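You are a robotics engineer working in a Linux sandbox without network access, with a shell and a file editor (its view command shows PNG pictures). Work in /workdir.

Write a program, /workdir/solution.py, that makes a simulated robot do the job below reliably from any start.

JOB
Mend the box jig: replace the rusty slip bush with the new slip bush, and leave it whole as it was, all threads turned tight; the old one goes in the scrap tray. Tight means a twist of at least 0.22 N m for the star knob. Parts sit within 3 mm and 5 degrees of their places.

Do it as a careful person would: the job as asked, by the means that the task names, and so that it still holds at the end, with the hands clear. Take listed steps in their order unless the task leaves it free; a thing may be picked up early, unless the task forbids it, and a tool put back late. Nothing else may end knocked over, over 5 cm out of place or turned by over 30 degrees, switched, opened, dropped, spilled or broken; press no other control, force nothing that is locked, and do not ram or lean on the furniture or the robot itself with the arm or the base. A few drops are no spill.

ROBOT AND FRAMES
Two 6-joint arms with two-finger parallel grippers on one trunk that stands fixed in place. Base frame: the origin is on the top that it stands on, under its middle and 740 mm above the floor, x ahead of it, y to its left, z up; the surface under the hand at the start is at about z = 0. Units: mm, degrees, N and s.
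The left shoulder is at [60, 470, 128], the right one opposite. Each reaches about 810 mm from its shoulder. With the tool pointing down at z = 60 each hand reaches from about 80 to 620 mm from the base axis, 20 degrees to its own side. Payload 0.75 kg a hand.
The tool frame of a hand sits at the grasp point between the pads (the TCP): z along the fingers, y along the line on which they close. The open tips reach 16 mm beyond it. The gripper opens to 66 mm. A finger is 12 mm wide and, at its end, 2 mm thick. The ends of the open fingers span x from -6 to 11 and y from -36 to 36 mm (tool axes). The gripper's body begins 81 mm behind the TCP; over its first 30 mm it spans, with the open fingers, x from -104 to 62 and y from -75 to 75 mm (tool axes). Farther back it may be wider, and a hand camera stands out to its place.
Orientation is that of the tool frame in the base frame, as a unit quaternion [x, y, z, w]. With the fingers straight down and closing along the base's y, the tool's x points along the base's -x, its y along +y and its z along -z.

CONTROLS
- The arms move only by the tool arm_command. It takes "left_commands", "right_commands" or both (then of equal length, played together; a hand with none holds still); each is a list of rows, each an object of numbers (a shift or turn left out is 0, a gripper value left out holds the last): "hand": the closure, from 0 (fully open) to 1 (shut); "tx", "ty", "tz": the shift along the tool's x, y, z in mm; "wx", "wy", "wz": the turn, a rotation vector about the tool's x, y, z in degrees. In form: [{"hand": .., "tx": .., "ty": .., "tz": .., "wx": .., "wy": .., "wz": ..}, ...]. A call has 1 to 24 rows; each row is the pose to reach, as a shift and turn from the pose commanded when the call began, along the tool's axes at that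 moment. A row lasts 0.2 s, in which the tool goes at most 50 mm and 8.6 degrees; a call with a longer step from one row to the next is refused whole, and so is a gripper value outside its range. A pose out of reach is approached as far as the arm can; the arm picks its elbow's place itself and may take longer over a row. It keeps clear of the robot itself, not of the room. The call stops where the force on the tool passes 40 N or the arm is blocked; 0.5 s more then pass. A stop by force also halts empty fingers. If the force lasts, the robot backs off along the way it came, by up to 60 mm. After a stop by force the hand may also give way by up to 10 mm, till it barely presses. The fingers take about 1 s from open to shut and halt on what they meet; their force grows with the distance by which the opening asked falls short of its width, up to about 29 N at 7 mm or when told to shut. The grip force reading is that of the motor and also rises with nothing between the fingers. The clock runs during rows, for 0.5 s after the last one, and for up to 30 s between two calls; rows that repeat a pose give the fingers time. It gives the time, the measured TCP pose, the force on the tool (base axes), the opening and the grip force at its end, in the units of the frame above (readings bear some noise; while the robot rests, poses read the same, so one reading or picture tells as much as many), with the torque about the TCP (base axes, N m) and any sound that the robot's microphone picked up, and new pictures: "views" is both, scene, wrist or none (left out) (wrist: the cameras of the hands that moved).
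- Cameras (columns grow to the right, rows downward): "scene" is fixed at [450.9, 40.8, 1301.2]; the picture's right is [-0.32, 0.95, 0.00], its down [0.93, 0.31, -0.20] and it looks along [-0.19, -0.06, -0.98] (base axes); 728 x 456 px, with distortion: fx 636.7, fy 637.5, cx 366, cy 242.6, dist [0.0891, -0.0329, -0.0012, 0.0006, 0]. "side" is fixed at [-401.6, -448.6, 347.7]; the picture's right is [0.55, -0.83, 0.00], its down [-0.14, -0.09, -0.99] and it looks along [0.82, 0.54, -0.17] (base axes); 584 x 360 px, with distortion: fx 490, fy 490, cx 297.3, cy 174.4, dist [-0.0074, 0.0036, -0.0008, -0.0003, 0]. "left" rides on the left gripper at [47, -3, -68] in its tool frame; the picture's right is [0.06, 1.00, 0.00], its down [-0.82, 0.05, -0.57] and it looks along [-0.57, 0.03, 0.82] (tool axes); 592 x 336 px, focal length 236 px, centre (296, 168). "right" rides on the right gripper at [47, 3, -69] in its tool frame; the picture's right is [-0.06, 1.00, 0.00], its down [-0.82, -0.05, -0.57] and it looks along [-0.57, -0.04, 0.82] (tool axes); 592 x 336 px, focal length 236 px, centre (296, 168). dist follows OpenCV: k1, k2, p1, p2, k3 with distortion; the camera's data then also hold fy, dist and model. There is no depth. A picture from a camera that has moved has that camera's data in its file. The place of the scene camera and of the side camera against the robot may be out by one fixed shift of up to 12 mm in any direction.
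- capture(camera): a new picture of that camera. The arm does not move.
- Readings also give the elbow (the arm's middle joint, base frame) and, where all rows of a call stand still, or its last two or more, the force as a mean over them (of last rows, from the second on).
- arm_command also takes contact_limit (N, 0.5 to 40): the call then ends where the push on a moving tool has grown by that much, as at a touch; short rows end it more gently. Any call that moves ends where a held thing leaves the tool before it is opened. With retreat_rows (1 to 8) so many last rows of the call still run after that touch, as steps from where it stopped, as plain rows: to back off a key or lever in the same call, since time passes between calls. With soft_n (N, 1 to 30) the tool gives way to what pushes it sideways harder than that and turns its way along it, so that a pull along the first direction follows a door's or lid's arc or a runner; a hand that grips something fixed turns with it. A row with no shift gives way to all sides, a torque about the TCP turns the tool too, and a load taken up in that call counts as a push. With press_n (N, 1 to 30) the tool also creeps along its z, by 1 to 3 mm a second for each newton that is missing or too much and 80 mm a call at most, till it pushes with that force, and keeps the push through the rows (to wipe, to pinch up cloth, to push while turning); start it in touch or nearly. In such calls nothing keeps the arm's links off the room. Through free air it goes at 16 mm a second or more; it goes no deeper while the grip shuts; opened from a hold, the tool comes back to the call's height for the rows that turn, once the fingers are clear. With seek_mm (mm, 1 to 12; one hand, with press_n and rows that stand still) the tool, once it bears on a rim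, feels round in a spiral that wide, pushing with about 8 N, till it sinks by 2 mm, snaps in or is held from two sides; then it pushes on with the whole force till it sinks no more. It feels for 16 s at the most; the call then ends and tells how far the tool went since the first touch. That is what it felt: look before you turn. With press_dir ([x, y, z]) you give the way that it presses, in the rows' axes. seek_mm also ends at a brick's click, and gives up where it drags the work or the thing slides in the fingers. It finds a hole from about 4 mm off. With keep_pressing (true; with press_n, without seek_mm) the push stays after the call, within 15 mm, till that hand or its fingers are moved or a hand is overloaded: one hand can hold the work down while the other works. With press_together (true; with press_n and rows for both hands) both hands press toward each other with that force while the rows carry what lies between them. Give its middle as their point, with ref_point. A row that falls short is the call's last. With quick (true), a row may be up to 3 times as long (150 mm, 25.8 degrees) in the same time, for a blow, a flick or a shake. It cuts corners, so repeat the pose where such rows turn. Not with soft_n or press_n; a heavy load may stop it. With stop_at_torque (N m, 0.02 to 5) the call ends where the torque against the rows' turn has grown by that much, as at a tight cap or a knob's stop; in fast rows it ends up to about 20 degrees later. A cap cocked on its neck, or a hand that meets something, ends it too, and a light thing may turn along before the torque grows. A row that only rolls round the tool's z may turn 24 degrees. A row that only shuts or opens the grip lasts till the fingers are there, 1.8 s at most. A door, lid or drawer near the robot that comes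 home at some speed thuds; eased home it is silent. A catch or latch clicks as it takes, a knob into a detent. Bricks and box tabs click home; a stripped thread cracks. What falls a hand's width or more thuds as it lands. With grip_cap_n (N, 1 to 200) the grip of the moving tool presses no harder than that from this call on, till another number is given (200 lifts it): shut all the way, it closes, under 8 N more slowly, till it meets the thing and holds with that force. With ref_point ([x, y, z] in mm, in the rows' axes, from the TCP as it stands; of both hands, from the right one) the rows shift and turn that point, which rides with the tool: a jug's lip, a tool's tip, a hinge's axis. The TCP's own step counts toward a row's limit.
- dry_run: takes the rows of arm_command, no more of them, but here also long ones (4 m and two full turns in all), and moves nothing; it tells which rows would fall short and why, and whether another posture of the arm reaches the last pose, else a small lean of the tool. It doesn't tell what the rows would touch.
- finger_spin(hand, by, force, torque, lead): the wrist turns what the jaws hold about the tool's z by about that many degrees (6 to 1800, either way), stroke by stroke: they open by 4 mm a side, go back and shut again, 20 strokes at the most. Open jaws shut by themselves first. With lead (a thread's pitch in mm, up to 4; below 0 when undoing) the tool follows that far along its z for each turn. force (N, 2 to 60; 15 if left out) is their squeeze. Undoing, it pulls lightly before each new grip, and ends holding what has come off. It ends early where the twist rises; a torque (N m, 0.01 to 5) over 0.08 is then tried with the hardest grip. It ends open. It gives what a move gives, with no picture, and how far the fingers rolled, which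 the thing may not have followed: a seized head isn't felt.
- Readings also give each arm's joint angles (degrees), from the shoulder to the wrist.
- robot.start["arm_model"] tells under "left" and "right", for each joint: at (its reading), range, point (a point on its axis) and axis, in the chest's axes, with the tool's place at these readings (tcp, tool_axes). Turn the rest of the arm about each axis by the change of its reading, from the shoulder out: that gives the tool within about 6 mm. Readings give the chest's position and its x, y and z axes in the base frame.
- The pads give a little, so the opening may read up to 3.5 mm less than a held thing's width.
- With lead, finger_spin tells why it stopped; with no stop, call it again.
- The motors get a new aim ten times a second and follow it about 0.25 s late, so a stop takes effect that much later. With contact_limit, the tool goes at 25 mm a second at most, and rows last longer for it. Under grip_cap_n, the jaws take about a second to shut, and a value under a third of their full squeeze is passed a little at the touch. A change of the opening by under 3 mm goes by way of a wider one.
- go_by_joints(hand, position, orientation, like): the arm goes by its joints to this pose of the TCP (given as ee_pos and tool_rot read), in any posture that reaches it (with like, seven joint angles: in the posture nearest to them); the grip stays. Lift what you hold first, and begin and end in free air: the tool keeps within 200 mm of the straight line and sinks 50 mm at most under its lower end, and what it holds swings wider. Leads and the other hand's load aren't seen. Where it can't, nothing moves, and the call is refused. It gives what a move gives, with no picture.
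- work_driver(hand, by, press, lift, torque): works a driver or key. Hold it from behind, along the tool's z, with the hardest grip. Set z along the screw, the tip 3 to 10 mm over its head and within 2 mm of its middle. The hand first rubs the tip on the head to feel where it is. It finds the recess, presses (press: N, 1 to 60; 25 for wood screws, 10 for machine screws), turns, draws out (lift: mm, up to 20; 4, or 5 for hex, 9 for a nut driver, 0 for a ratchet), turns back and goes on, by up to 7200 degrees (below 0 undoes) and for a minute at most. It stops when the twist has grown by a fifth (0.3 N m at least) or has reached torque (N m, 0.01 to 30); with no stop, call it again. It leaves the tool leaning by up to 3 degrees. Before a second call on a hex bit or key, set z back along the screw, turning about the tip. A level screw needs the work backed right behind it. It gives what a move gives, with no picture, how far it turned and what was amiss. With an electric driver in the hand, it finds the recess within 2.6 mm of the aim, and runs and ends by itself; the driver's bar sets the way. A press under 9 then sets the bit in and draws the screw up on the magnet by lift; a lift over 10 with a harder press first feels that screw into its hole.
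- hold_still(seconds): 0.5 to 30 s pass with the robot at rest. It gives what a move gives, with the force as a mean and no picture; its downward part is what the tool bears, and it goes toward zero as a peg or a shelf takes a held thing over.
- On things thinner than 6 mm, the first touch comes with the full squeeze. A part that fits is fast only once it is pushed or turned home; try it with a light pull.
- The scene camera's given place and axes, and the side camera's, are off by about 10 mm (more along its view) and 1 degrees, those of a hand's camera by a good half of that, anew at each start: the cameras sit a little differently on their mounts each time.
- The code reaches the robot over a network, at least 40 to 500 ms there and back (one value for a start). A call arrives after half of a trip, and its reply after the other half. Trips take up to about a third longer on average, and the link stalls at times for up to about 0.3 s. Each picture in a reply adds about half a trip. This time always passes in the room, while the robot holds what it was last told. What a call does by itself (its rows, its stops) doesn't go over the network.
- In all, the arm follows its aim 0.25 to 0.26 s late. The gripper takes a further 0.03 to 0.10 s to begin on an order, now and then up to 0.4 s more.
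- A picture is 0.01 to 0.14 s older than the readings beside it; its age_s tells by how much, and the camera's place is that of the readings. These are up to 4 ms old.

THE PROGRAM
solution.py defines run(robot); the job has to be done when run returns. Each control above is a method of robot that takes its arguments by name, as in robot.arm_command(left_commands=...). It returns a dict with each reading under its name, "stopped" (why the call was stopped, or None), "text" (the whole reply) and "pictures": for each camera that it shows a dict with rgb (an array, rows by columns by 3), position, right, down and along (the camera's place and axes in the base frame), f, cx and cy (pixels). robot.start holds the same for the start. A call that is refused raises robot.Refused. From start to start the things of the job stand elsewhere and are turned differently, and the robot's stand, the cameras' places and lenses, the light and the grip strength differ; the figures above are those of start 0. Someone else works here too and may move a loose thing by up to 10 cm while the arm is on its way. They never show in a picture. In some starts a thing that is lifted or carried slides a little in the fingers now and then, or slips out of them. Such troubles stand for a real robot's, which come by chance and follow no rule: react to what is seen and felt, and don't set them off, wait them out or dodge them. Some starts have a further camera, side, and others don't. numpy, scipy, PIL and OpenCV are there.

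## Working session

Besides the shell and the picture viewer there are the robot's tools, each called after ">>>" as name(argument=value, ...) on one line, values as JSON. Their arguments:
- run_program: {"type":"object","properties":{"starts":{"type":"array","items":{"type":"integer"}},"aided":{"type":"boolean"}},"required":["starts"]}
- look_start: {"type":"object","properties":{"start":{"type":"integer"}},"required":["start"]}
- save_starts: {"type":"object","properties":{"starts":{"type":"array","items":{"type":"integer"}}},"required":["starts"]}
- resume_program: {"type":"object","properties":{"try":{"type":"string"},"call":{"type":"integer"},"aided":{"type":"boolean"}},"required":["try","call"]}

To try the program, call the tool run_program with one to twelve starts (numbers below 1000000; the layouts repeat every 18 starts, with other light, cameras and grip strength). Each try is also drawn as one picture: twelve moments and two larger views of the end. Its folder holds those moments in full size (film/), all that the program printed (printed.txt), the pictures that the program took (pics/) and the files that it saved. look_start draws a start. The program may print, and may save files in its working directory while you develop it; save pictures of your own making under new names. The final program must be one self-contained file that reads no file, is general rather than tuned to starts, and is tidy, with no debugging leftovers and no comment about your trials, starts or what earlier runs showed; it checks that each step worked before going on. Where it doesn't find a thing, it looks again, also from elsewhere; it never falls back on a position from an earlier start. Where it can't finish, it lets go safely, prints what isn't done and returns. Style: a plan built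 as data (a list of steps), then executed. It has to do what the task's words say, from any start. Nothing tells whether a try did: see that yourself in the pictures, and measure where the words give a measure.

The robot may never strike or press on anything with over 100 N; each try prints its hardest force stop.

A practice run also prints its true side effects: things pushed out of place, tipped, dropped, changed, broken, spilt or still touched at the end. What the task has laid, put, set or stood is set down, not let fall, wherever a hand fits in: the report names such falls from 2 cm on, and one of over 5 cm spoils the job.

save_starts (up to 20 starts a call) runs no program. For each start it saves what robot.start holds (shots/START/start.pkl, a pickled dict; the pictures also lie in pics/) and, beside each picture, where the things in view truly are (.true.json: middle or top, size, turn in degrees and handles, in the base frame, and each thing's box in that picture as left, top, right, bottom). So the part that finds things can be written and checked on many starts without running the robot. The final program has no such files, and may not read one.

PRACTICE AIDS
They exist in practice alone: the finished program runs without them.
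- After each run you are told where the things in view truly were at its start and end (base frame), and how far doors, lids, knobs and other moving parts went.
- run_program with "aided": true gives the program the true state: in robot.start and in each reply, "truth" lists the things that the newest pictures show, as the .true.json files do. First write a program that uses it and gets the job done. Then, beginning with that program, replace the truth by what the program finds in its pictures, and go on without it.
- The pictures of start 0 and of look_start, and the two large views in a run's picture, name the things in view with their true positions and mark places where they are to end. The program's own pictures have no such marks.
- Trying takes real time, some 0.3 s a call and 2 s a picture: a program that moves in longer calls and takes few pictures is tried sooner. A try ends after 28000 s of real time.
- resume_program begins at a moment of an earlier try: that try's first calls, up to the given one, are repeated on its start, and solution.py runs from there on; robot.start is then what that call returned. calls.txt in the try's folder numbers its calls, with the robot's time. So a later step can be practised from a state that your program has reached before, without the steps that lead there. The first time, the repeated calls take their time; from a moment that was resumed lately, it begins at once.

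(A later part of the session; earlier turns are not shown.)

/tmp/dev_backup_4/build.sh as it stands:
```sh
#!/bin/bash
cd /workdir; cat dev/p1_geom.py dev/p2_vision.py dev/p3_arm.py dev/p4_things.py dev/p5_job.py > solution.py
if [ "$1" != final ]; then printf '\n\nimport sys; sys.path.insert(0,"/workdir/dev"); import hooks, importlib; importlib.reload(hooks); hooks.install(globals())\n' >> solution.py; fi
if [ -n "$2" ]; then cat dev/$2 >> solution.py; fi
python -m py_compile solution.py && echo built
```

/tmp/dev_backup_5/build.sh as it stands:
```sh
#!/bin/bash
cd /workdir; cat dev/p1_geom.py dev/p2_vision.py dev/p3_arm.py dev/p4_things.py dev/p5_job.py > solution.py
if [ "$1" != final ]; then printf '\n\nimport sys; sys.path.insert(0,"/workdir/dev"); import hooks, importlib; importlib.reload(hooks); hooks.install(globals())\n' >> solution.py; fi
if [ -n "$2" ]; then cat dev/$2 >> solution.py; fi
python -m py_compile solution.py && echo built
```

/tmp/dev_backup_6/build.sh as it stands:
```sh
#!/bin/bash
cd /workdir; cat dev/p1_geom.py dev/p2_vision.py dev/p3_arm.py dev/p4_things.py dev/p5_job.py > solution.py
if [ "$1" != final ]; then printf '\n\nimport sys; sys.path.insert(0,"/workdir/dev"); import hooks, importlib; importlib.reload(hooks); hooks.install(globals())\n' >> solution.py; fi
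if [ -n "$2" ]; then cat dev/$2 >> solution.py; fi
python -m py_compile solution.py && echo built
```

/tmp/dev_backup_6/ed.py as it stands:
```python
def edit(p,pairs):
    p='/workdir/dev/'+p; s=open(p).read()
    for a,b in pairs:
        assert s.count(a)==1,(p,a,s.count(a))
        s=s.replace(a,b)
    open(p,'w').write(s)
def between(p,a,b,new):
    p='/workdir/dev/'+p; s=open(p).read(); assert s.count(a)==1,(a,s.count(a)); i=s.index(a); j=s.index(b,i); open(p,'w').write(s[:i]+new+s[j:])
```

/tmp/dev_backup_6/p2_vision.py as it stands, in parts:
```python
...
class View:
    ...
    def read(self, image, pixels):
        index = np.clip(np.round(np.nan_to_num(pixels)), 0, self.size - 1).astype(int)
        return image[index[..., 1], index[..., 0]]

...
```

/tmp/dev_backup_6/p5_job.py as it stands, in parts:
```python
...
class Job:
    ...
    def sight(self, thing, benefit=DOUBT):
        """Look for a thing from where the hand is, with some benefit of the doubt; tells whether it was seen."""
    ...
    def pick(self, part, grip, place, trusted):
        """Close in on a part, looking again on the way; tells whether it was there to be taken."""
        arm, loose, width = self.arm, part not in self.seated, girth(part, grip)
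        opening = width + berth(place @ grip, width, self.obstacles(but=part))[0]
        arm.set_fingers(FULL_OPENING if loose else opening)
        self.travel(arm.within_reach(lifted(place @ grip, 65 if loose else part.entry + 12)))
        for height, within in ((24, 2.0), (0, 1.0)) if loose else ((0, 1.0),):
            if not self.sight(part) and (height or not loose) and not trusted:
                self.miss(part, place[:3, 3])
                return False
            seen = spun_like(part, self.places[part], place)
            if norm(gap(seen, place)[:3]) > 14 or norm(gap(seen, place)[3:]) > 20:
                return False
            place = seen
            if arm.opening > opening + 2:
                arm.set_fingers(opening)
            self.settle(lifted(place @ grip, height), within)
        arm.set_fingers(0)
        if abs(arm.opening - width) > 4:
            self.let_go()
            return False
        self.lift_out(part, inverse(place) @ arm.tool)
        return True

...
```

>>> run_program(starts=[239,242,243,244,245,246,247,248,249,250,251,252], aided=true)

```text
start 239: the program ran to its end; ended at 621 s after 286 calls; force stops 0; side effects: none; picture: runs/033_start239/film.png
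truly, at the start (base frame, mm): slip bush middle [272.0, 2.0, 62.0], turned -90.0 degrees; slip bush middle [272.0, -38.0, 62.0], turned -90.0 degrees; new slip bush middle [285.0, -215.0, 18.0], turned 98.0 degrees; slip bush middle [272.0, -142.0, 62.0], turned -90.0 degrees; keeper bar middle [272.0, -70.0, 85.0], turned -90.0 degrees; star knob middle [272.0, -70.0, 102.0], turned -90.0 degrees; rusty slip bush middle [272.0, -102.0, 62.0], turned -90.0 degrees; scrap tray top [242.0, 200.0, 4.0], turned -90.0 degrees; scrap tray middle [242.0, 200.0, 18.0], turned -90.0 degrees; leaflet middle [526.0, -80.0, 133.0], turned -91.0 degrees
truly, at the end (base frame, mm): slip bush middle [272.0, 2.0, 62.0], turned -90.0 degrees; slip bush middle [272.0, -38.0, 62.0], turned -90.0 degrees; new slip bush middle [272.0, -102.0, 62.0], turned 71.0 degrees; slip bush middle [272.0, -142.0, 62.0], turned -90.0 degrees; keeper bar middle [273.0, -69.0, 85.0], turned -90.0 degrees; star knob middle [272.0, -70.0, 102.0], turned 179.0 degrees; rusty slip bush middle [243.0, 203.0, 22.0], turned -134.0 degrees; scrap tray top [242.0, 200.0, 4.0], turned -90.0 degrees; dust cap middle [316.0, 585.0, 9.0], turned 0.0 degrees; dust cap middle [378.0, 585.0, 9.0], turned 0.0 degrees; dust cap middle [192.0, 585.0, 9.0], turned 0.0 degrees; cream clamp block middle [373.0, 694.0, 8.0], turned -90.0 degrees; cream clamp block middle [207.0, 694.0, 8.0], turned -90.0 degrees; brown clamp block middle [373.0, 748.0, 12.0], turned -90.0 degrees; brown clamp block middle [207.0, 748.0, 12.0], turned -90.0 degrees; black clamp block middle [373.0, 802.0, 9.0], turned -90.0 degrees
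Trying to put the keeper bar back: the keeper bar has slipped out of the fingers.
The jig is mended.

start 242: the program ran to its end; ended at 511 s after 251 calls; force stops 0; side effects: none; picture: runs/033_start242/film.png
truly, at the start (base frame, mm): slip bush middle [222.0, 52.0, 62.0], turned -90.0 degrees; slip bush middle [222.0, 12.0, 62.0], turned -90.0 degrees; new slip bush middle [151.0, -139.0, 18.0], turned -33.0 degrees; slip bush middle [222.0, -92.0, 62.0], turned -90.0 degrees; keeper bar middle [222.0, -20.0, 85.0], turned -90.0 degrees; star knob middle [222.0, -20.0, 102.0], turned -90.0 degrees; rusty slip bush middle [222.0, -52.0, 62.0], turned -90.0 degrees; scrap tray top [192.0, 250.0, 4.0], turned -90.0 degrees; leaflet middle [424.0, 15.0, 133.0], turned -92.0 degrees; scrap tray middle [192.0, 250.0, 18.0], turned -90.0 degrees
truly, at the end (base frame, mm): slip bush middle [222.0, 52.0, 62.0], turned -90.0 degrees; slip bush middle [222.0, 12.0, 62.0], turned -90.0 degrees; new slip bush middle [222.0, -52.0, 62.0], turned -18.0 degrees; slip bush middle [222.0, -92.0, 62.0], turned -90.0 degrees; keeper bar middle [222.0, -20.0, 85.0], turned -90.0 degrees; star knob middle [222.0, -20.0, 102.0], turned -110.0 degrees; rusty slip bush middle [192.0, 248.0, 22.0], turned -74.0 degrees; scrap tray top [192.0, 250.0, 4.0], turned -90.0 degrees; dust cap middle [328.0, 635.0, 9.0], turned 0.0 degrees; dust cap middle [266.0, 635.0, 9.0], turned 0.0 degrees; dust cap middle [204.0, 635.0, 9.0], turned 0.0 degrees; dust cap middle [142.0, 635.0, 9.0], turned 0.0 degrees; cream clamp block middle [323.0, 744.0, 8.0], turned -90.0 degrees; cream clamp block middle [157.0, 744.0, 8.0], turned -90.0 degrees; scrap tray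 middle [192.0, 250.0, 18.0], turned -90.0 degrees; brown clamp block middle [323.0, 798.0, 12.0], turned -90.0 degrees
The jig is mended.

start 243: the program ran to its end; ended at 521 s after 262 calls; force stops 0; side effects: none; picture: runs/033_start243/film.png
truly, at the start (base frame, mm): slip bush middle [172.0, 52.0, 62.0], turned -90.0 degrees; slip bush middle [172.0, 12.0, 62.0], turned -90.0 degrees; new slip bush middle [123.0, -164.0, 18.0], turned -71.0 degrees; slip bush middle [172.0, -92.0, 62.0], turned -90.0 degrees; keeper bar middle [172.0, -20.0, 85.0], turned -90.0 degrees; star knob middle [172.0, -20.0, 102.0], turned -90.0 degrees; rusty slip bush middle [172.0, -52.0, 62.0], turned -90.0 degrees; scrap tray top [142.0, 250.0, 4.0], turned -90.0 degrees; leaflet middle [388.0, -158.0, 133.0], turned -79.0 degrees; scrap tray middle [142.0, 250.0, 18.0], turned -90.0 degrees
truly, at the end (base frame, mm): slip bush middle [172.0, 52.0, 62.0], turned -90.0 degrees; slip bush middle [172.0, 12.0, 62.0], turned -90.0 degrees; new slip bush middle [172.0, -52.0, 62.0], turned -79.0 degrees; slip bush middle [172.0, -92.0, 62.0], turned -90.0 degrees; keeper bar middle [172.0, -21.0, 85.0], turned -90.0 degrees; star knob middle [172.0, -20.0, 102.0], turned 104.0 degrees; rusty slip bush middle [142.0, 246.0, 22.0], turned -75.0 degrees; scrap tray top [142.0, 250.0, 4.0], turned -90.0 degrees; dust cap middle [278.0, 635.0, 9.0], turned 0.0 degrees; dust cap middle [216.0, 635.0, 9.0], turned 0.0 degrees; cream clamp block middle [273.0, 744.0, 8.0], turned -90.0 degrees; leaflet middle [388.0, -158.0, 133.0], turned -79.0 degrees; scrap tray middle [142.0, 250.0, 18.0], turned -90.0 degrees; brown clamp block middle [273.0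, 798.0, 12.0], turned -90.0 degrees; cream clamp block middle [107.0, 744.0, 8.0], turned -90.0 degrees
Trying to put the keeper bar back: the keeper bar has slipped out of the fingers.
The jig is mended.

start 244: the program ran to its end; ended at 485 s after 238 calls; force stops 0; side effects: none; picture: runs/033_start244/film.png
truly, at the start (base frame, mm): slip bush middle [322.0, 52.0, 62.0], turned -90.0 degrees; slip bush middle [322.0, 12.0, 62.0], turned -90.0 degrees; new slip bush middle [156.0, -207.0, 18.0], turned 101.0 degrees; slip bush middle [322.0, -92.0, 62.0], turned -90.0 degrees; keeper bar middle [322.0, -20.0, 85.0], turned -90.0 degrees; star knob middle [322.0, -20.0, 102.0], turned -90.0 degrees; rusty slip bush middle [322.0, -52.0, 62.0], turned -90.0 degrees; scrap tray top [292.0, 250.0, 4.0], turned -90.0 degrees; leaflet middle [570.0, -104.0, 133.0], turned -97.0 degrees; scrap tray middle [292.0, 250.0, 18.0], turned -90.0 degrees
truly, at the end (base frame, mm): slip bush middle [322.0, 52.0, 62.0], turned -90.0 degrees; slip bush middle [322.0, 12.0, 62.0], turned -90.0 degrees; new slip bush middle [322.0, -52.0, 62.0], turned 92.0 degrees; slip bush middle [322.0, -92.0, 62.0], turned -90.0 degrees; keeper bar middle [322.0, -20.0, 85.0], turned -90.0 degrees; star knob middle [322.0, -20.0, 102.0], turned 179.0 degrees; rusty slip bush middle [294.0, 247.0, 22.0], turned -60.0 degrees; scrap tray top [293.0, 249.0, 4.0], turned -90.0 degrees; dust cap middle [366.0, 635.0, 9.0], turned 0.0 degrees; dust cap middle [304.0, 635.0, 9.0], turned 0.0 degrees; dust cap middle [428.0, 635.0, 9.0], turned 0.0 degrees; dust cap middle [242.0, 635.0, 9.0], turned 0.0 degrees; scrap tray middle [293.0, 249.0, 18.0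], turned -90.0 degrees; cream clamp block middle [423.0, 744.0, 8.0], turned -90.0 degrees; cream clamp block middle [257.0, 744.0, 8.0], turned -90.0 degrees; brown clamp block middle [423.0, 798.0, 12.0], turned -90.0 degrees
The jig is mended.

start 245: the program ran to its end; ended at 522 s after 235 calls; force stops 0; side effects: none; picture: runs/033_start245/film.png
truly, at the start (base frame, mm): slip bush middle [322.0, 2.0, 62.0], turned -90.0 degrees; slip bush middle [322.0, -38.0, 62.0], turned -90.0 degrees; new slip bush middle [169.0, -103.0, 18.0], turned -125.0 degrees; slip bush middle [322.0, -142.0, 62.0], turned -90.0 degrees; keeper bar middle [322.0, -70.0, 85.0], turned -90.0 degrees; star knob middle [322.0, -70.0, 102.0], turned -90.0 degrees; rusty slip bush middle [322.0, -102.0, 62.0], turned -90.0 degrees; scrap tray top [292.0, 200.0, 4.0], turned -90.0 degrees; leaflet middle [533.0, -85.0, 133.0], turned -83.0 degrees; scrap tray middle [292.0, 200.0, 18.0], turned -90.0 degrees
truly, at the end (base frame, mm): slip bush middle [322.0, 2.0, 62.0], turned -90.0 degrees; slip bush middle [322.0, -38.0, 62.0], turned -90.0 degrees; new slip bush middle [322.0, -102.0, 62.0], turned -127.0 degrees; slip bush middle [322.0, -142.0, 62.0], turned -90.0 degrees; keeper bar middle [322.0, -69.0, 85.0], turned -90.0 degrees; star knob middle [322.0, -70.0, 102.0], turned 178.0 degrees; rusty slip bush middle [281.0, 176.0, 22.0], turned -149.0 degrees; scrap tray top [292.0, 201.0, 4.0], turned -90.0 degrees; scrap tray middle [292.0, 201.0, 18.0], turned -90.0 degrees
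The jig is mended.

start 246: the program ran to its end; ended at 500 s after 243 calls; force stops 0; side effects: none; picture: runs/033_start246/film.png
truly, at the start (base frame, mm): slip bush middle [322.0, -48.0, 62.0], turned -90.0 degrees; slip bush middle [322.0, -88.0, 62.0], turned -90.0 degrees; new slip bush middle [411.0, -108.0, 18.0], turned 159.0 degrees; slip bush middle [322.0, -192.0, 62.0], turned -90.0 degrees; keeper bar middle [322.0, -120.0, 85.0], turned -90.0 degrees; star knob middle [322.0, -120.0, 102.0], turned -90.0 degrees; rusty slip bush middle [322.0, -152.0, 62.0], turned -90.0 degrees; scrap tray top [292.0, 150.0, 4.0], turned -90.0 degrees; scrap tray middle [292.0, 150.0, 18.0], turned -90.0 degrees; leaflet middle [566.0, -139.0, 133.0], turned -92.0 degrees
truly, at the end (base frame, mm): slip bush middle [322.0, -48.0, 62.0], turned -90.0 degrees; slip bush middle [322.0, -88.0, 62.0], turned -90.0 degrees; new slip bush middle [322.0, -152.0, 62.0], turned 139.0 degrees; slip bush middle [322.0, -192.0, 62.0], turned -90.0 degrees; keeper bar middle [322.0, -119.0, 85.0], turned -90.0 degrees; star knob middle [322.0, -120.0, 102.0], turned 179.0 degrees; rusty slip bush middle [290.0, 153.0, 22.0], turned -120.0 degrees; scrap tray top [292.0, 151.0, 4.0], turned -90.0 degrees; dust cap middle [304.0, 535.0, 9.0], turned 0.0 degrees; dust cap middle [366.0, 535.0, 9.0], turned 0.0 degrees; dust cap middle [242.0, 535.0, 9.0], turned 0.0 degrees; dust cap middle [428.0, 535.0, 9.0], turned 0.0 degrees; cream clamp block middle [257.0, 644.0, 8.0], turned -90.0 degrees; cream clamp block middle [423.0, 644.0, 8.0], turned -90.0 degrees; brown clamp block middle [257.0, 698.0, 12.0], turned -90.0 degrees; brown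 clamp block middle [423.0, 698.0, 12.0], turned -90.0 degrees
The jig is mended.

start 247: the program ran to its end; ended at 532 s after 241 calls; force stops 0; side effects: none; picture: runs/033_start247/film.png
truly, at the start (base frame, mm): slip bush middle [222.0, 52.0, 62.0], turned -90.0 degrees; slip bush middle [222.0, 12.0, 62.0], turned -90.0 degrees; new slip bush middle [315.0, -90.0, 18.0], turned 22.0 degrees; slip bush middle [222.0, -92.0, 62.0], turned -90.0 degrees; keeper bar middle [222.0, -20.0, 85.0], turned -90.0 degrees; star knob middle [222.0, -20.0, 102.0], turned -90.0 degrees; rusty slip bush middle [222.0, -52.0, 62.0], turned -90.0 degrees; scrap tray top [192.0, 250.0, 4.0], turned -90.0 degrees; leaflet middle [471.0, -26.0, 133.0], turned -86.0 degrees; scrap tray middle [192.0, 250.0, 18.0], turned -90.0 degrees
truly, at the end (base frame, mm): slip bush middle [222.0, 52.0, 62.0], turned -90.0 degrees; slip bush middle [222.0, 12.0, 62.0], turned -90.0 degrees; new slip bush middle [222.0, -52.0, 62.0], turned 1.0 degrees; slip bush middle [222.0, -92.0, 62.0], turned -90.0 degrees; keeper bar middle [222.0, -21.0, 85.0], turned -90.0 degrees; star knob middle [222.0, -20.0, 102.0], turned -41.0 degrees; rusty slip bush middle [191.0, 249.0, 22.0], turned -75.0 degrees; scrap tray top [192.0, 250.0, 4.0], turned -90.0 degrees; dust cap middle [328.0, 635.0, 9.0], turned 0.0 degrees; dust cap middle [266.0, 635.0, 9.0], turned 0.0 degrees; dust cap middle [204.0, 635.0, 9.0], turned 0.0 degrees; dust cap middle [142.0, 635.0, 9.0], turned 0.0 degrees; cream clamp block middle [323.0, 744.0, 8.0], turned -90.0 degrees; brown clamp block middle [323.0, 798.0, 12.0], turned -90.0 degrees; cream clamp block middle [157.0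, 744.0, 8.0], turned -90.0 degrees; scrap tray middle [192.0, 250.0, 18.0], turned -90.0 degrees
The jig is mended.

start 248: the program ran to its end; ended at 580 s after 272 calls; force stops 0; side effects: none; picture: runs/033_start248/film.png
truly, at the start (base frame, mm): slip bush middle [322.0, 102.0, 62.0], turned -90.0 degrees; slip bush middle [322.0, 62.0, 62.0], turned -90.0 degrees; new slip bush middle [405.0, -54.0, 18.0], turned -126.0 degrees; slip bush middle [322.0, -42.0, 62.0], turned -90.0 degrees; keeper bar middle [322.0, 30.0, 85.0], turned -90.0 degrees; star knob middle [322.0, 30.0, 102.0], turned -90.0 degrees; rusty slip bush middle [322.0, -2.0, 62.0], turned -90.0 degrees; scrap tray top [292.0, 300.0, 4.0], turned -90.0 degrees; scrap tray middle [292.0, 300.0, 18.0], turned -90.0 degrees; leaflet middle [583.0, 90.0, 133.0], turned -89.0 degrees
truly, at the end (base frame, mm): slip bush middle [322.0, 102.0, 62.0], turned -90.0 degrees; slip bush middle [322.0, 62.0, 62.0], turned -90.0 degrees; new slip bush middle [322.0, -2.0, 62.0], turned -125.0 degrees; slip bush middle [322.0, -42.0, 62.0], turned -90.0 degrees; keeper bar middle [322.0, 29.0, 85.0], turned -90.0 degrees; star knob middle [322.0, 30.0, 102.0], turned 91.0 degrees; rusty slip bush middle [291.0, 289.0, 22.0], turned -60.0 degrees; scrap tray top [292.0, 300.0, 4.0], turned -90.0 degrees; scrap tray middle [292.0, 300.0, 18.0], turned -90.0 degrees; dust cap middle [366.0, 685.0, 9.0], turned 0.0 degrees; dust cap middle [242.0, 685.0, 9.0], turned 0.0 degrees; dust cap middle [428.0, 685.0, 9.0], turned 0.0 degrees; cream clamp block middle [257.0, 794.0, 8.0], turned -90.0 degrees; cream clamp block middle [423.0, 794.0, 8.0], turned -90.0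 degrees
Trying to put the keeper bar back: the left hand has met something on its way.
The jig is mended.

start 249: the program ran to its end; ended at 547 s after 242 calls; force stops 0; side effects: none; picture: runs/033_start249/film.png
truly, at the start (base frame, mm): slip bush middle [172.0, 52.0, 62.0], turned -90.0 degrees; slip bush middle [172.0, 12.0, 62.0], turned -90.0 degrees; new slip bush middle [244.0, -161.0, 18.0], turned 90.0 degrees; slip bush middle [172.0, -92.0, 62.0], turned -90.0 degrees; keeper bar middle [172.0, -20.0, 85.0], turned -90.0 degrees; star knob middle [172.0, -20.0, 102.0], turned -90.0 degrees; rusty slip bush middle [172.0, -52.0, 62.0], turned -90.0 degrees; scrap tray top [142.0, 250.0, 4.0], turned -90.0 degrees; leaflet middle [388.0, -35.0, 133.0], turned -94.0 degrees; scrap tray middle [142.0, 250.0, 18.0], turned -90.0 degrees
truly, at the end (base frame, mm): slip bush middle [172.0, 52.0, 62.0], turned -90.0 degrees; slip bush middle [172.0, 12.0, 62.0], turned -90.0 degrees; new slip bush middle [172.0, -52.0, 62.0], turned -4.0 degrees; slip bush middle [172.0, -92.0, 62.0], turned -90.0 degrees; keeper bar middle [171.0, -21.0, 85.0], turned -90.0 degrees; star knob middle [172.0, -20.0, 102.0], turned -34.0 degrees; rusty slip bush middle [141.0, 248.0, 22.0], turned -75.0 degrees; scrap tray top [142.0, 250.0, 4.0], turned -90.0 degrees; dust cap middle [278.0, 635.0, 9.0], turned 0.0 degrees; dust cap middle [216.0, 635.0, 9.0], turned 0.0 degrees; dust cap middle [154.0, 635.0, 9.0], turned 0.0 degrees; cream clamp block middle [273.0, 744.0, 8.0], turned -90.0 degrees; dust cap middle [92.0, 635.0, 9.0], turned 0.0 degrees; brown clamp block middle [273.0, 798.0, 12.0], turned -90.0 degrees; scrap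 tray middle [142.0, 250.0, 18.0], turned -90.0 degrees; cream clamp block middle [107.0, 744.0, 8.0], turned -90.0 degrees
The jig is mended.

start 250: the program ran to its end; ended at 551 s after 255 calls; force stops 0; side effects: none; picture: runs/033_start250/film.png
truly, at the start (base frame, mm): slip bush middle [172.0, 52.0, 62.0], turned -90.0 degrees; slip bush middle [172.0, 12.0, 62.0], turned -90.0 degrees; new slip bush middle [213.0, -180.0, 18.0], turned -112.0 degrees; slip bush middle [172.0, -92.0, 62.0], turned -90.0 degrees; keeper bar middle [172.0, -20.0, 85.0], turned -90.0 degrees; star knob middle [172.0, -20.0, 102.0], turned -90.0 degrees; rusty slip bush middle [172.0, -52.0, 62.0], turned -90.0 degrees; scrap tray top [142.0, 250.0, 4.0], turned -90.0 degrees; leaflet middle [386.0, 13.0, 133.0], turned -86.0 degrees; scrap tray middle [142.0, 250.0, 18.0], turned -90.0 degrees
truly, at the end (base frame, mm): slip bush middle [172.0, 52.0, 62.0], turned -90.0 degrees; slip bush middle [172.0, 12.0, 62.0], turned -90.0 degrees; new slip bush middle [172.0, -52.0, 62.0], turned -117.0 degrees; slip bush middle [172.0, -92.0, 62.0], turned -90.0 degrees; keeper bar middle [172.0, -21.0, 85.0], turned -90.0 degrees; star knob middle [172.0, -20.0, 102.0], turned -39.0 degrees; rusty slip bush middle [147.0, 243.0, 22.0], turned -75.0 degrees; scrap tray top [142.0, 249.0, 4.0], turned -90.0 degrees; dust cap middle [278.0, 635.0, 9.0], turned 0.0 degrees; dust cap middle [216.0, 635.0, 9.0], turned 0.0 degrees; dust cap middle [154.0, 635.0, 9.0], turned 0.0 degrees; cream clamp block middle [273.0, 744.0, 8.0], turned -90.0 degrees; dust cap middle [92.0, 635.0, 9.0], turned 0.0 degrees; brown clamp block middle [273.0,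 798.0, 12.0], turned -90.0 degrees; cream clamp block middle [107.0, 744.0, 8.0], turned -90.0 degrees; scrap tray middle [142.0, 249.0, 18.0], turned -90.0 degrees
The jig is mended.

start 251: the program ran to its end; ended at 484 s after 228 calls; force stops 0; side effects: none; picture: runs/033_start251/film.png
truly, at the start (base frame, mm): slip bush middle [322.0, -48.0, 62.0], turned -90.0 degrees; slip bush middle [322.0, -88.0, 62.0], turned -90.0 degrees; new slip bush middle [399.0, -104.0, 18.0], turned -27.0 degrees; slip bush middle [322.0, -192.0, 62.0], turned -90.0 degrees; keeper bar middle [322.0, -120.0, 85.0], turned -90.0 degrees; star knob middle [322.0, -120.0, 102.0], turned -90.0 degrees; rusty slip bush middle [322.0, -152.0, 62.0], turned -90.0 degrees; scrap tray top [292.0, 150.0, 4.0], turned -90.0 degrees; scrap tray middle [292.0, 150.0, 18.0], turned -90.0 degrees; leaflet middle [561.0, -231.0, 133.0], turned -92.0 degrees
truly, at the end (base frame, mm): slip bush middle [322.0, -48.0, 62.0], turned -90.0 degrees; slip bush middle [322.0, -88.0, 62.0], turned -90.0 degrees; new slip bush middle [322.0, -152.0, 62.0], turned -18.0 degrees; slip bush middle [322.0, -192.0, 62.0], turned -90.0 degrees; keeper bar middle [322.0, -120.0, 85.0], turned -90.0 degrees; star knob middle [322.0, -120.0, 102.0], turned 180.0 degrees; rusty slip bush middle [277.0, 187.0, 22.0], turned -105.0 degrees; scrap tray top [292.0, 150.0, 4.0], turned -90.0 degrees; dust cap middle [304.0, 535.0, 9.0], turned 0.0 degrees; dust cap middle [366.0, 535.0, 9.0], turned 0.0 degrees; dust cap middle [242.0, 535.0, 9.0], turned 0.0 degrees; dust cap middle [428.0, 535.0, 9.0], turned 0.0 degrees; cream clamp block middle [257.0, 644.0, 8.0],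 turned -90.0 degrees; cream clamp block middle [423.0, 644.0, 8.0], turned -90.0 degrees; brown clamp block middle [257.0, 698.0, 12.0], turned -90.0 degrees; brown clamp block middle [423.0, 698.0, 12.0], turned -90.0 degrees
The jig is mended.

start 252: the program ran to its end; ended at 483 s after 245 calls; force stops 0; side effects: none; picture: runs/033_start252/film.png
truly, at the start (base frame, mm): slip bush middle [322.0, -48.0, 62.0], turned -90.0 degrees; slip bush middle [322.0, -88.0, 62.0], turned -90.0 degrees; new slip bush middle [251.0, -80.0, 18.0], turned -9.0 degrees; slip bush middle [322.0, -192.0, 62.0], turned -90.0 degrees; keeper bar middle [322.0, -120.0, 85.0], turned -90.0 degrees; star knob middle [322.0, -120.0, 102.0], turned -90.0 degrees; rusty slip bush middle [322.0, -152.0, 62.0], turned -90.0 degrees; scrap tray top [292.0, 150.0, 4.0], turned -90.0 degrees; scrap tray middle [292.0, 150.0, 18.0], turned -90.0 degrees; leaflet middle [515.0, -175.0, 133.0], turned -104.0 degrees
truly, at the end (base frame, mm): slip bush middle [322.0, -48.0, 62.0], turned -90.0 degrees; slip bush middle [322.0, -88.0, 62.0], turned -90.0 degrees; new slip bush middle [322.0, -152.0, 62.0], turned -38.0 degrees; slip bush middle [322.0, -192.0, 62.0], turned -90.0 degrees; keeper bar middle [322.0, -120.0, 85.0], turned -90.0 degrees; star knob middle [322.0, -120.0, 102.0], turned 34.0 degrees; rusty slip bush middle [292.0, 152.0, 22.0], turned -150.0 degrees; scrap tray top [292.0, 151.0, 4.0], turned -90.0 degrees; dust cap middle [304.0, 535.0, 9.0], turned 0.0 degrees; dust cap middle [366.0, 535.0, 9.0], turned 0.0 degrees; dust cap middle [242.0, 535.0, 9.0], turned 0.0 degrees; dust cap middle [428.0, 535.0, 9.0], turned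 0.0 degrees; cream clamp block middle [257.0, 644.0, 8.0], turned -90.0 degrees; cream clamp block middle [423.0, 644.0, 8.0], turned -90.0 degrees; brown clamp block middle [257.0, 698.0, 12.0], turned -90.0 degrees; brown clamp block middle [423.0, 698.0, 12.0], turned -90.0 degrees
The jig is mended.
```

```bash
cd /workdir; for s in 248 247; do echo == $s; sed -n '/^tighten/,$p' runs/033_start$s/dbg.txt | grep -E "roll|TRUE|TEXT" | tail -12 | cut -c1-190; done; grep -B14 -A1 "met something" runs/033_start248/dbg.txt | cut -c1-200 | head -24; sed -n '/^find new/,/^STATE 2/p' runs/033_start239/dbg.txt | grep -E "search|=> (True|False)|stand_over" | cut -c1-170
```

```text
== 248
    => True [-0.4  0.4 92.8 84.5  0.2] TRUE ([0.0, 0.0, 105.0], 156.0, 0)
  roll 288.40 advance=1.00 pace=12.50 stop_at_torque=0.12 => #246 l v[  1.1   0.3 115.5 157.4   0.4] op 33.1 F[-0.9, 1.6, 1.0] Tz 0.01
    => True [ -0.5   0.5  91.7 157.7   0.3] TRUE ([0.0, 0.0, 104.0], -130.0, 0)
  roll 289.40 advance=1.00 pace=12.50 stop_at_torque=0.12 => #254 l v[ -0.2   0.8 114.2 156.7   0.4] op 33.1 F[-0.6, 1.6, 2.1] Tz 0.07
    => True [  -0.6    0.2   90.9 -131.2    0.3] TRUE ([0.0, 0.0, 103.0], -59.0, 0)
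  TEXT stopped in row 18 (left hand): the torque grew by the amount asked; the commanded pose is now the measured one
  roll 288.60 advance=1.00 pace=12.50 stop_at_torque=0.12 => #261 l v[   0.     1.1  113.8 -111.6    0.4] op 33.4 F[-1.6, 2.9, -2.5] Tz -0.23 STOP stopped in row 18 (left hand): the torque g
  roll 4 advance=0.01 => #263 l v[   0.     1.1  113.8 -114.4    0.4] op 33.1 F[-1.5, 2.8, -3.9] Tz 0.27
  roll 4 advance=0.01 => #264 l v[   0.1    1.1  113.8 -117.9    0.5] op 33.4 F[0.9, -1.6, -0.6] Tz 0.33
  roll 4 advance=0.01 => #265 l v[   0.1    1.1  113.8 -121.6    0.4] op 33.4 F[0.4, -1.2, -1.2] Tz 0.4
  roll 4 advance=0.01 => #266 l v[   0.1    1.   113.8 -125.7    0.5] op 33.4 F[0.8, -1.7, -0.8] Tz 0.46
  => True [-0.9  0.2 89.2 18.5  0.8] TRUE ([0.0, 0.0, 102.0], 91.0, 0)
== 247
  roll 288.30 advance=1.00 pace=12.50 stop_at_torque=0.12 => #221 r v[ -0.3   2.1 115.5 -72.8   0.3] op 33.3 F[-2.9, -5.2, 0.0] Tz 0.04
    => True [  0.5   1.   91.1 -36.4   0.7] TRUE ([0.0, 0.0, 103.0], 180.0, 0)
  TEXT stopped in row 18 (right hand): the torque grew by the amount asked; the commanded pose is now the measured one
  roll 289.48 advance=1.01 pace=12.50 stop_at_torque=0.12 => #228 r v[ -0.8   0.  114.2  20.2   0.6] op 33.3 F[-0.4, -1.9, 1.5] Tz -0.16 STOP stopped in row 18 (right hand): the torque grew 
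  roll 4 advance=0.01 => #230 r v[ -0.8   0.1 114.2  17.4   0.5] op 33.3 F[-1.9, -2.9, -8.2] Tz 0.21
  roll 4 advance=0.01 => #231 r v[ -0.8   0.1 114.2  13.5   0.6] op 33.3 F[-0.6, -3.0, -6.1] Tz 0.28
  roll 4 advance=0.01 => #232 r v[ -0.8   0.2 114.3   9.4   0.7] op 33.3 F[-0.7, -3.5, -6.9] Tz 0.31
  roll 4 advance=0.01 => #233 r v[ -0.9   0.3 114.3   5.8   0.6] op 33.3 F[0.7, 0.3, -5.4] Tz 0.32
  roll 4 advance=0.01 => #234 r v[ -0.9   0.3 114.2   2.    0.7] op 33.3 F[1.4, 1.1, -5.8] Tz 0.37
  roll 4 advance=0.01 => #235 r v[ -0.9   0.4 114.2  -2.    0.6] op 33.3 F[1.5, 1.4, -4.2] Tz 0.45
  roll 4 advance=0.01 => #236 r v[ -1.    0.5 114.2  -5.7   0.7] op 33.3 F[-0.6, 0.8, -4.8] Tz 0.49
  => True [ -0.2   0.7  90.1 102.9   0.8] TRUE ([0.0, 0.0, 102.0], -41.0, 0)
        pic 35 #151
        learn [-2.49 -2.15  2.15  0.32  0.13  0.4 ] (0.97, 336) sd [0.99 1.43 1.83 0.47 0.58 0.42]
        track keeper bar (0.91,[-164.7   80.1    0.1   44.4    0. ])
      => True [-164.7   80.1    0.1   44.4    0. ] TRUE ([-164.0, 80.0, 5.0], -46.0, 0)
      set_fingers 38  => #152 l v[-163.5   75.3   85.4  -45.3    0.3] op 37.7 F[-1.0, 2.6, -0.1] Tz 0.01
      MOVED keeper bar [-164.   80.    5.] -> [-218.  145.    5.] tilt 0 call 153
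      move v[-162.6   78.    43.1  -45.6    0. ] pace=12.00 => #153 l v[-163.3   78.5   43.7  -45.5    0.1] op 37.7 F[0.2, 0.1, 1.7] Tz 0.03
      sight keeper bar 
        MOVED keeper bar [-218.  145.    5.] -> [-227.  155.    5.] tilt 0 call 154
        pic 36 #154
        track keeper bar (0.15,[-154.6   83.4    0.6   45.3    0.1])
        search keeper bar ((0.10,[-60.5 -95.8  10.6 -34.5   0.1]),(0.08,[-121.2 -203.9   10.8   61.5   90. ]))
      => False [-164.7   80.1    0.1   44.4    0. ] TRUE ([-227.0, 155.0, 5.0], -45.0, 0)
      move v[-162.6   78.    19.1  -45.6    0. ] pace=12.00 => #155 l v[-163.    78.2   26.3  -45.6    0.1] op 38.2 F[-3.3, 5.2, 24.6] Tz 0.15
    !! pick Trouble('the left hand has met something on its way')
  !! fetch Trouble('the left hand has met something on its way')
!! fit Trouble('the left hand has met something on its way')
PRINT Trying to put the keeper bar back: the left hand has met something on its way.
recover  
  search new slip bush ((0.33,v[-302.3  103.    35.9  -13.9    0. ]),(0.29,[-323.4 -648.3   12.2   -3.6   90.1]))
  stand_over [-48.98  26.94  35.91] 102 
    find_mount   => True
    find_mount   => True
    search new slip bush ((0.42,[-288.6   60.7   11.8  -14.7   90.1]),(0.28,[-219.7   48.4   12.   -88.    90. ]))
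  => False v[-302.3  103.    35.9  -13.9    0. ] TRUE ([13.0, -145.0, 18.0], 98.0, 0)
  stand_over [220   0   0] 210 
  search new slip bush ((0.20,v[-52.7  32.2  46.4   2.    0.1]),(0.16,[  29.6 -204.4   11.6 -159.8   90. ]))
  stand_over [ 220 -180    0] 210 
  search new slip bush ((0.48,[  13.5 -143.6    0.5   -4.4    0.1]),(0.22,[ -30.8 -269.8   11.8    1.    90.4]))
  stand_over [ 268.8  -217.09    0.47] 102 
    search new slip bush ((0.63,[  13.  -145.1    1.2   -3.2    0.1]),(0.12,[146.9  31.7  12.   68.3  90. ]))
  => True [  13.1 -145.1    1.1   -3.4    0. ] TRUE ([13.0, -145.0, 18.0], 98.0, 0)
```

```bash
cd /workdir; python - <<'E'
import re,glob,collections
C=collections.Counter(); ex=[]
for f in sorted(glob.glob('runs/02[789]_*/dbg.txt')+glob.glob('runs/03[123]_*/dbg.txt')):
    L=open(f).read().split('\n'); 
    for i,l in enumerate(L):
        m=re.match(r'( *)pick (\w+ \w+( \w+)?) ',l)
        if not m: continue
        ind=len(m.group(1))+2; res=[]; k=i+1; cur=False
        while k<len(L) and L[k].startswith(' '*ind):
            if L[k].startswith(' '*ind+'sight'): cur=True
            elif cur and L[k].startswith(' '*ind+'=>'): res.append(L[k].split()[1]); cur=False
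            k+=1
        if len(res)==2:
            out=L[k].strip()[:8]; kind='ord' if f[5:8] in('027','028','033') else 'drop'
            C[kind,m.group(2)[:6],res[1],out]+=1
for k,v in sorted(C.items()): print(k,v)
E
```

```text
('drop', 'keeper', 'False', '!! pick ') 1
('drop', 'keeper', 'True', '!! pick ') 4
('drop', 'keeper', 'True', '=> False') 2
('drop', 'keeper', 'True', '=> True') 42
('drop', 'new sl', 'True', '!! pick ') 2
('drop', 'new sl', 'True', '=> False') 4
('drop', 'new sl', 'True', '=> True') 80
('drop', 'rusty ', 'True', '!! pick ') 2
('drop', 'rusty ', 'True', '=> True') 14
('drop', 'star k', 'True', '=> True') 42
('ord', 'keeper', 'False', '!! pick ') 1
('ord', 'keeper', 'True', '!! pick ') 3
('ord', 'keeper', 'True', '=> False') 2
('ord', 'keeper', 'True', '=> True') 39
('ord', 'new sl', 'True', '!! pick ') 1
('ord', 'new sl', 'True', '=> False') 1
('ord', 'new sl', 'True', '=> True') 39
('ord', 'star k', 'False', '=> True') 1
('ord', 'star k', 'True', '=> True') 38
```

```bash
cd /workdir/dev; python - <<'E'
from ed import *
edit('p5_job.py',[("if not self.sight(part) and (height or not loose) and not trusted:","if not self.sight(part) and not trusted:")])
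E
cd ..; dev/build.sh final; awk 'length>120' solution.py | wc -l; python -m pyflakes solution.py 2>&1 | head; grep -n -i -E "truth|aided|start [0-9]|run 0|trial|debug|open\(|pickle|import " solution.py; cat dev/p2_vision.py
```

```text
built
0
python3.13: No module named pyflakes
2:from collections import namedtuple
3:from contextlib import suppress
4:from copy import copy
5:from dataclasses import dataclass, replace
6:from functools import cached_property
7:from itertools import product
8:from operator import attrgetter
10:import cv2
11:import numpy as np
12:from scipy import ndimage
13:from scipy.sparse.csgraph import dijkstra
14:from scipy.spatial import KDTree
15:from scipy.spatial.transform import Rotation
344:                trials = pivot @ twists(step + np.r_[np.zeros((1, 6)), 0.01 * np.eye(6)]) @ rest
345:                misses = np.nan_to_num(((self.project(carry(trials, edges.points)) - targets) * normals).sum(-1))
371:        def edges_at(trial):
372:            return self.visible_edges(shape, trial, hidden)


# ---------------------------------------------------------------- shapes

WOOD, RED, GREY = (205, 170, 130), (165, 70, 65), (130, 135, 150)
BLACK, BLUE, RUST, YELLOW = (50, 50, 55), (40, 70, 150), (140, 72, 40), (200, 175, 40)
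METAL = (np.nan,) * 3   # mirrors its surroundings, so its edges may run either way
TINTS = {WOOD: (0.18, -0.25), METAL: (-0.04, 0.04), RED: (0.74, -0.08), BLUE: (-0.1, 0.38), RUST: (0.58, -0.48),
         YELLOW: (0.12, -1.34)}

CELL = 3.0              # the bench is mapped in square cells
CELLS = grid(np.arange(-120, 660, CELL), np.arange(-720, 520, CELL))
PLAN_SIZE = tuple(len(np.unique(axis)) for axis in CELLS.T)

Edges = namedtuple("Edges", "points tangents tones")
Fit = namedtuple("Fit", "pose support count firmness", defaults=(0.0, 0, None))


def circle(radius, x=0.0, y=0.0, corners=36):
    angles = np.arange(corners) * 2 * np.pi / corners
    return np.c_[x + radius * np.cos(angles), y + radius * np.sin(angles)]


def rectangle(half_x, half_y, x=0.0, y=0.0):
    return np.array([(1, -1), (1, 1), (-1, 1), (-1, -1)]) * (half_x, half_y) + (x, y)


def raised(outline, z):
    return np.c_[outline, np.full(len(outline), float(z))]


def along_outline(outline, spacing=3.0):
    """Points along a closed outline, with the direction and the number of their side."""
    sides = np.roll(outline, -1, 0) - outline
    counts = np.maximum(1, np.round(norm(sides) / spacing)).astype(int)
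    index = np.repeat(np.arange(len(outline)), counts)
    share = np.concatenate([(np.arange(n) + 0.5) / n for n in counts])
    return outline[index] + sides[index] * share[:, None], unit(sides)[index], index


class Prism:
    """An anticlockwise outline drawn out along z, with round holes in its end faces."""

    def __init__(self, outline, low, high, colour, holes=(), traced=True, hollow=False):
        self.outline, self.low, self.high = np.asarray(outline, float), low, high
        self.colour, self.traced, self.hollow = colour, traced, hollow
        self.rim, self.rim_way, self.rim_side = along_outline(self.outline)
        self.holes = [along_outline(circle(*hole, corners=24)[::-1]) for hole in holes]
        sides = np.roll(self.outline, -1, 0) - self.outline
        self.normals = np.c_[sides[:, 1], -sides[:, 0]]

    def remoteness(self, eye):
        return (abs(np.clip(eye[2], self.low, self.high) - eye[2]),
                norm(self.outline.mean(0) - eye[:2]))

    def edges(self, eye):
        """The edges that face the eye, as (points, tangents, kind), the solid on their left."""
        facing = ((eye[:2] - self.outline) * self.normals).sum(1) > 0
        seen = facing[self.rim_side]
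        found = []
        for z, face_seen, way in ((self.high, eye[2] > self.high, 1), (self.low, eye[2] < self.low, -1)):
            rim, tangents = raised(self.rim, z), way * raised(self.rim_way, 0)
            if not face_seen:
                found.append((rim[seen], -tangents[seen], "outline"))
                continue
            found.append((rim[~seen], tangents[~seen], "outline"))
            if not self.hollow:
                found.append((rim[seen], tangents[seen], "crease"))
            found += [(raised(p, z), way * raised(t, 0), "hole") for p, t, _ in self.holes]
        heights = np.arange(self.low + 1.5, self.high - 1, 2.0)
        for corner in np.flatnonzero(facing != np.roll(facing, 1)):
            points = np.c_[np.tile(self.outline[corner], (len(heights), 1)), heights]
            found.append((points, np.tile(-Z if facing[corner] else Z, (len(heights), 1)), "outline"))
        return found

    @cached_property
    def surface(self):
        """Points that are spread over the walls and the upper face."""
        middle = self.outline.mean(0)
        rings = np.linspace(0, 1, int(norm(self.rim - middle).min() / 6) + 2)[:0 if self.hollow else -1]
        levels = np.linspace(self.low, self.high, int((self.high - self.low) / 7) + 2)
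        return np.concatenate([raised(self.rim, z) for z in levels]
                              + [raised(middle + ring * (self.rim[::2] - middle), self.high) for ring in rings])

    def paint(self, canvas, view, frame, value):
        ends = [view.project(carry(frame, raised(self.outline, z))) for z in (self.low, self.high)]
        if not np.isfinite(ends).all():
            return
        low, high = np.round(np.clip(ends, -9000, 9000) * 8).astype(np.int32)
        sides = np.stack([low, np.roll(low, -1, 0), np.roll(high, -1, 0), high], 1)
        for polygon in (low, high, *sides):
            cv2.fillPoly(canvas, [polygon], value, shift=3)


# ---------------------------------------------------------------- pictures

class View:
    """A picture with its lens; fitted poses are in the camera's own frame."""

    def __init__(self, picture):
        self.rgb = picture["rgb"].astype(np.float32)
        self.smooth = cv2.GaussianBlur(self.rgb, (0, 0), 0.6)
        self.size = np.array(self.rgb.shape[1::-1])
        self.focal = np.array([picture["f"], picture.get("fy", picture["f"])])
        self.centre = np.array([picture["cx"], picture["cy"]], float)
        self.distortion = np.asarray(picture.get("dist", np.zeros(5)), float)
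        axes = np.array([picture[name] for name in ("right", "down", "along")]).T
        self.camera = pose(picture["position"], Rotation.from_matrix(axes).as_matrix())
        self.hidden = np.zeros(self.rgb.shape[:2], np.uint8)

    @cached_property
    def colours(self):
        """For each known colour, the pixels that come nearest to it; the bench tells the picture's cast."""
        tints, light, wood_light = tint(self.smooth), self.smooth[..., 1], 160.0
        burnt = self.smooth > 250
        for _ in range(3):
            near = (norm(tints - TINTS[WOOD]) < 0.12) & (light > 70) & ~burnt.any(-1)
            if near.mean() > 0.02:
                tints, wood_light = tints - np.median(tints[near], 0) + TINTS[WOOD], np.median(light[near])

        # A channel that is burnt out may be brighter than it reads; where all are, the colour counts as none.
        tints[burnt[..., 0], 0] = np.maximum(tints[burnt[..., 0], 0], 0.07)
        tints[burnt[..., 1], 1] -= 0.03
        tints[burnt[..., 1:].all(-1)] = TINTS[METAL]
        nearest = np.argmin([norm(tints - value) for value in TINTS.values()], 0)
        masks = {colour: nearest == number for number, colour in enumerate(TINTS)}
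        masks[BLACK] = masks[METAL] & (light < 0.62 * wood_light) | masks[WOOD] & (light < 0.35 * wood_light)
        masks[METAL] &= ~masks[BLACK]
        masks[WOOD] &= ~masks[BLACK]
        return masks

    @cached_property
    def ground(self):
        """The pixels of what parts may lie on: the bench, the jig's base and the tray."""
        return self.colours[WOOD] | self.colours[RED] | self.colours[YELLOW]

    def isolated(self, colour):
        """The same view, with all that has another colour painted over like the bench."""
        own = ndimage.binary_fill_holes(ndimage.binary_opening(self.colours[colour], np.ones((3, 3))))
        share = cv2.GaussianBlur(own.astype(np.float32), (0, 0), 0.6)[..., None]
        view = copy(self)
        view.rgb = view.smooth = share * self.smooth + (1 - share) * np.float32(WOOD)
        view.colours, view.ground = {**self.colours, colour: own}, ~own
        return view

    def project(self, points):
        depth = np.where(points[..., 2:] > 5, points[..., 2:], np.nan)
        flat = points[..., :2] / depth
        if self.distortion.any():
            k1, k2, p1, p2, k3 = self.distortion
            x, y = flat[..., 0], flat[..., 1]
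            r2 = np.minimum(x * x + y * y, 1.0)
            radial = 1 + r2 * (k1 + r2 * (k2 + r2 * k3))
            flat = np.stack([x * radial + 2 * p1 * x * y + p2 * (r2 + 2 * x * x),
                             y * radial + 2 * p2 * x * y + p1 * (r2 + 2 * y * y)], -1)
        return flat * self.focal + self.centre

    def plan(self, mask, z):
        """The cells of the bench, at some height, that lie in sight on a mask's pixels."""
        pixels = self.project(carry(inverse(self.camera), raised(CELLS, z)))
        return (self.contains(pixels) & self.read((mask > 0) & (self.hidden == 0), pixels)).reshape(PLAN_SIZE)

    def contains(self, pixels, margin=2):
        return ((pixels >= margin) & (pixels <= self.size - 1 - margin)).all(-1)

    def read(self, image, pixels):
        index = np.clip(np.round(np.nan_to_num(pixels)), 0, self.size - 1).astype(int)
        return image[index[..., 1], index[..., 0]]

    def sample(self, image, pixels):
        where = np.nan_to_num(pixels, nan=-9.0).astype(np.float32)
        return cv2.remap(image, where, None, cv2.INTER_LINEAR, borderMode=cv2.BORDER_REPLICATE)

    def trace(self, frame, edges):
        """The pixels of edge points, and their normals out of the solid."""
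        pixels = self.project(carry(frame, edges.points))
        way = unit(self.project(carry(frame, edges.points + 0.2 * edges.tangents)) - pixels)
        return pixels, np.stack([-way[..., 1], way[..., 0]], -1)

    def cover(self, shape, frame):
        """The pixels that a shape covers."""
        mask = np.zeros_like(self.hidden)
        for prism in shape:
            prism.paint(mask, self, frame, 1)
        return cv2.dilate(mask, np.ones((5, 5), np.uint8))

    def visible_edges(self, shape, frame, hidden):
        """A shape's edges in sight, each with the step in colour that it should show."""
        eye = inverse(frame)[:3, 3]
        order = sorted(shape, key=lambda prism: prism.remoteness(eye), reverse=True)
        labels = np.zeros_like(self.hidden)
        for number, prism in enumerate(order, 1):
            prism.paint(labels, self, frame, number)
        labels[hidden > 0] = len(order) + 1
        colours = np.array([WOOD] + [prism.colour for prism in order] + [METAL])
        parts = [(np.zeros((0, 3)),) * 3]
        for number, prism in enumerate(order, 1):
            for points, tangents, kind in prism.edges(eye) if prism.traced else ():
                pixels, normals = self.trace(frame, Edges(points, tangents, None))
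                inner, outer = (self.read(labels, pixels + way * normals) for way in (-1.5, 2.5))
                beyond = outer < number if kind == "outline" else outer == number
                keep = self.contains(pixels, 3) & (inner == number) & beyond
                tones = unit(colours[number] - colours[outer])
                if kind != "outline":
                    tones[:] = unit(np.ones(3)) if kind == "hole" and prism.colour not in (BLACK, METAL) else 0
                parts.append((points[keep], tangents[keep], np.nan_to_num(tones[keep])))
        return Edges(*(np.concatenate(column) for column in zip(*parts)))

    def find_edges(self, pixels, normals, tones, reach):
        """How far along each normal the best edge lies, and how strong it is."""
        steps = span(reach + 2, 0.5)
        profile = self.sample(self.smooth, pixels[:, None] + steps[:, None] * normals[:, None])
        strength = contrast(profile[:, :-4] - profile[:, 4:], tones[:, None])
        steps = steps[2:-2]
        middle = strength[:, 1:-1]
        peaks = (middle >= strength[:, :-2]) & (middle >= strength[:, 2:])
        merit = np.sqrt(middle) * peaks * np.exp(-0.5 * (steps[1:-1] / (0.8 * reach)) ** 2)
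        best, rows = merit.argmax(1) + 1, np.arange(len(pixels))
        before, peak, after = (strength[rows, best + k] for k in (-1, 0, 1))
        fine = np.clip(0.5 * (after - before) / np.maximum(2 * peak - before - after, 1e-3), -1, 1)
        return steps[best] + 0.5 * fine, np.where(merit.max(1) > 0, peak, 0)

    def fit(self, edges_at, frame, doubt, reaches, pivot=None):
        """Pull a pose onto the picture's edges, within a doubt about the axes of the pivot."""
        pivot = frame if pivot is None else pivot
        rest, step, doubt = inverse(pivot) @ frame, np.zeros(6), np.array(doubt, float)
        for reach in reaches:
            frame = pivot @ twist(step) @ rest
            edges = edges_at(frame)
            if len(edges.points) < 12:
                return Fit(frame)
            pixels, normals = self.trace(frame, edges)
            offsets, strength = self.find_edges(pixels, normals, edges.tones, reach)
            targets = pixels + offsets[:, None] * normals
            trust = np.clip((strength - 6) / 25, 0, 1)
            for _ in range(4):
                trials = pivot @ twists(step + np.r_[np.zeros((1, 6)), 0.01 * np.eye(6)]) @ rest
                misses = np.nan_to_num(((self.project(carry(trials, edges.points)) - targets) * normals).sum(-1))
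                slopes = (misses[1:] - misses[0]) / 0.01
                weights = 2 * trust / (1 + (misses[0] / max(0.35 * reach, 0.6)) ** 2) ** 2
                firmness = (slopes * weights) @ slopes.T + np.diag(doubt ** -2)
                step -= np.linalg.solve(firmness, (slopes * weights) @ misses[0] + step / doubt ** 2)
        agreed = (np.abs(misses[0]) < 1.0) & (strength > 10)
        return Fit(pivot @ twist(step) @ rest, agreed.mean(), int(agreed.sum()), firmness)

    def rank(self, edges, frames, blur):
        """How well each of many poses lays the same edges on the blurred picture."""
        blurred = cv2.GaussianBlur(self.rgb, (0, 0), blur)
        stride = max(1, len(edges.points) // 220)
        edges = Edges(*(column[::stride] for column in edges))
        scores = []
        for batch in np.array_split(frames, len(frames) // 500 + 1):
            pixels, normals = self.trace(batch, edges)
            inner, outer = (self.sample(blurred, pixels + way * blur * normals) for way in (-1.2, 1.2))
            strength = contrast(inner - outer, edges.tones)
            clear = self.contains(pixels) & (self.read(self.hidden, pixels) == 0)
            scores.append(np.where(clear, strength / (strength + 30), 0.15).mean(1))
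        return np.concatenate(scores)

    def locate(self, shape, frame, doubt, steps=None, pivot=None, hidden=None, blur=2.0, tries=4):
        """The pose of a shape, sought among steps about the pivot and then fitted."""
        hidden = self.hidden if hidden is None else hidden

        def edges_at(trial):
            return self.visible_edges(shape, trial, hidden)

        if steps is None:
            return self.fit(edges_at, frame, doubt, (6, 4, 2.5, 1.5, 1.5), pivot)
        pivot = frame if pivot is None else pivot
        pivots = pivot @ twists(steps)
        frames = pivots @ inverse(pivot) @ frame
        edges = self.visible_edges(shape, frame, np.zeros_like(hidden))
        if len(edges.points) < 12:
            return Fit(frame)
        scores = self.rank(edges, frames, blur)
        marks = self.project(carry(frames, edges.points[::len(edges.points) // 8]))
        fits = []
        for _ in range(tries):
            best = scores.argmax()
            fits.append(self.fit(edges_at, frames[best], doubt, (2.5 * blur, 4, 2.5, 1.5, 1.5), pivots[best]))
            scores[np.nan_to_num(norm(marks - marks[best])).max(1) < 3 * blur] = 0
        return max(fits, key=lambda fit: fit.support * fit.count)


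def tint(rgb):
    """Red and blue against green, whatever the brightness."""
    logs = np.log(rgb + 8.0)
    return logs[..., ::2] - logs[..., 1:2]


def contrast(steps, tones):
    """The size of steps in colour, as far as they go the way that is expected."""
    size = norm(steps)
    agreement = np.where(tones.any(-1), np.maximum((steps * tones).sum(-1), 0), 0.7 * size)
    return np.sqrt(size * agreement)
```

```bash
cd /workdir; sed -i 's/\btrials\b/probes/g; s/\btrial\b/guess/g' dev/p2_vision.py; dev/build.sh final; md5sum solution.py; rm -rf /tmp/dev_backup_7; cp -r dev /tmp/dev_backup_7; tail -5 solution.py
```

```text
built
eea8b22b9e83e5bbfa77c7241d22c95c  solution.py
        if not job.attempt(step):
            job.withdraw()
            print("Not done: " + "; ".join(step.aim for step in PLAN[number:]) + ".")
            return
    print("The jig is mended.")
```

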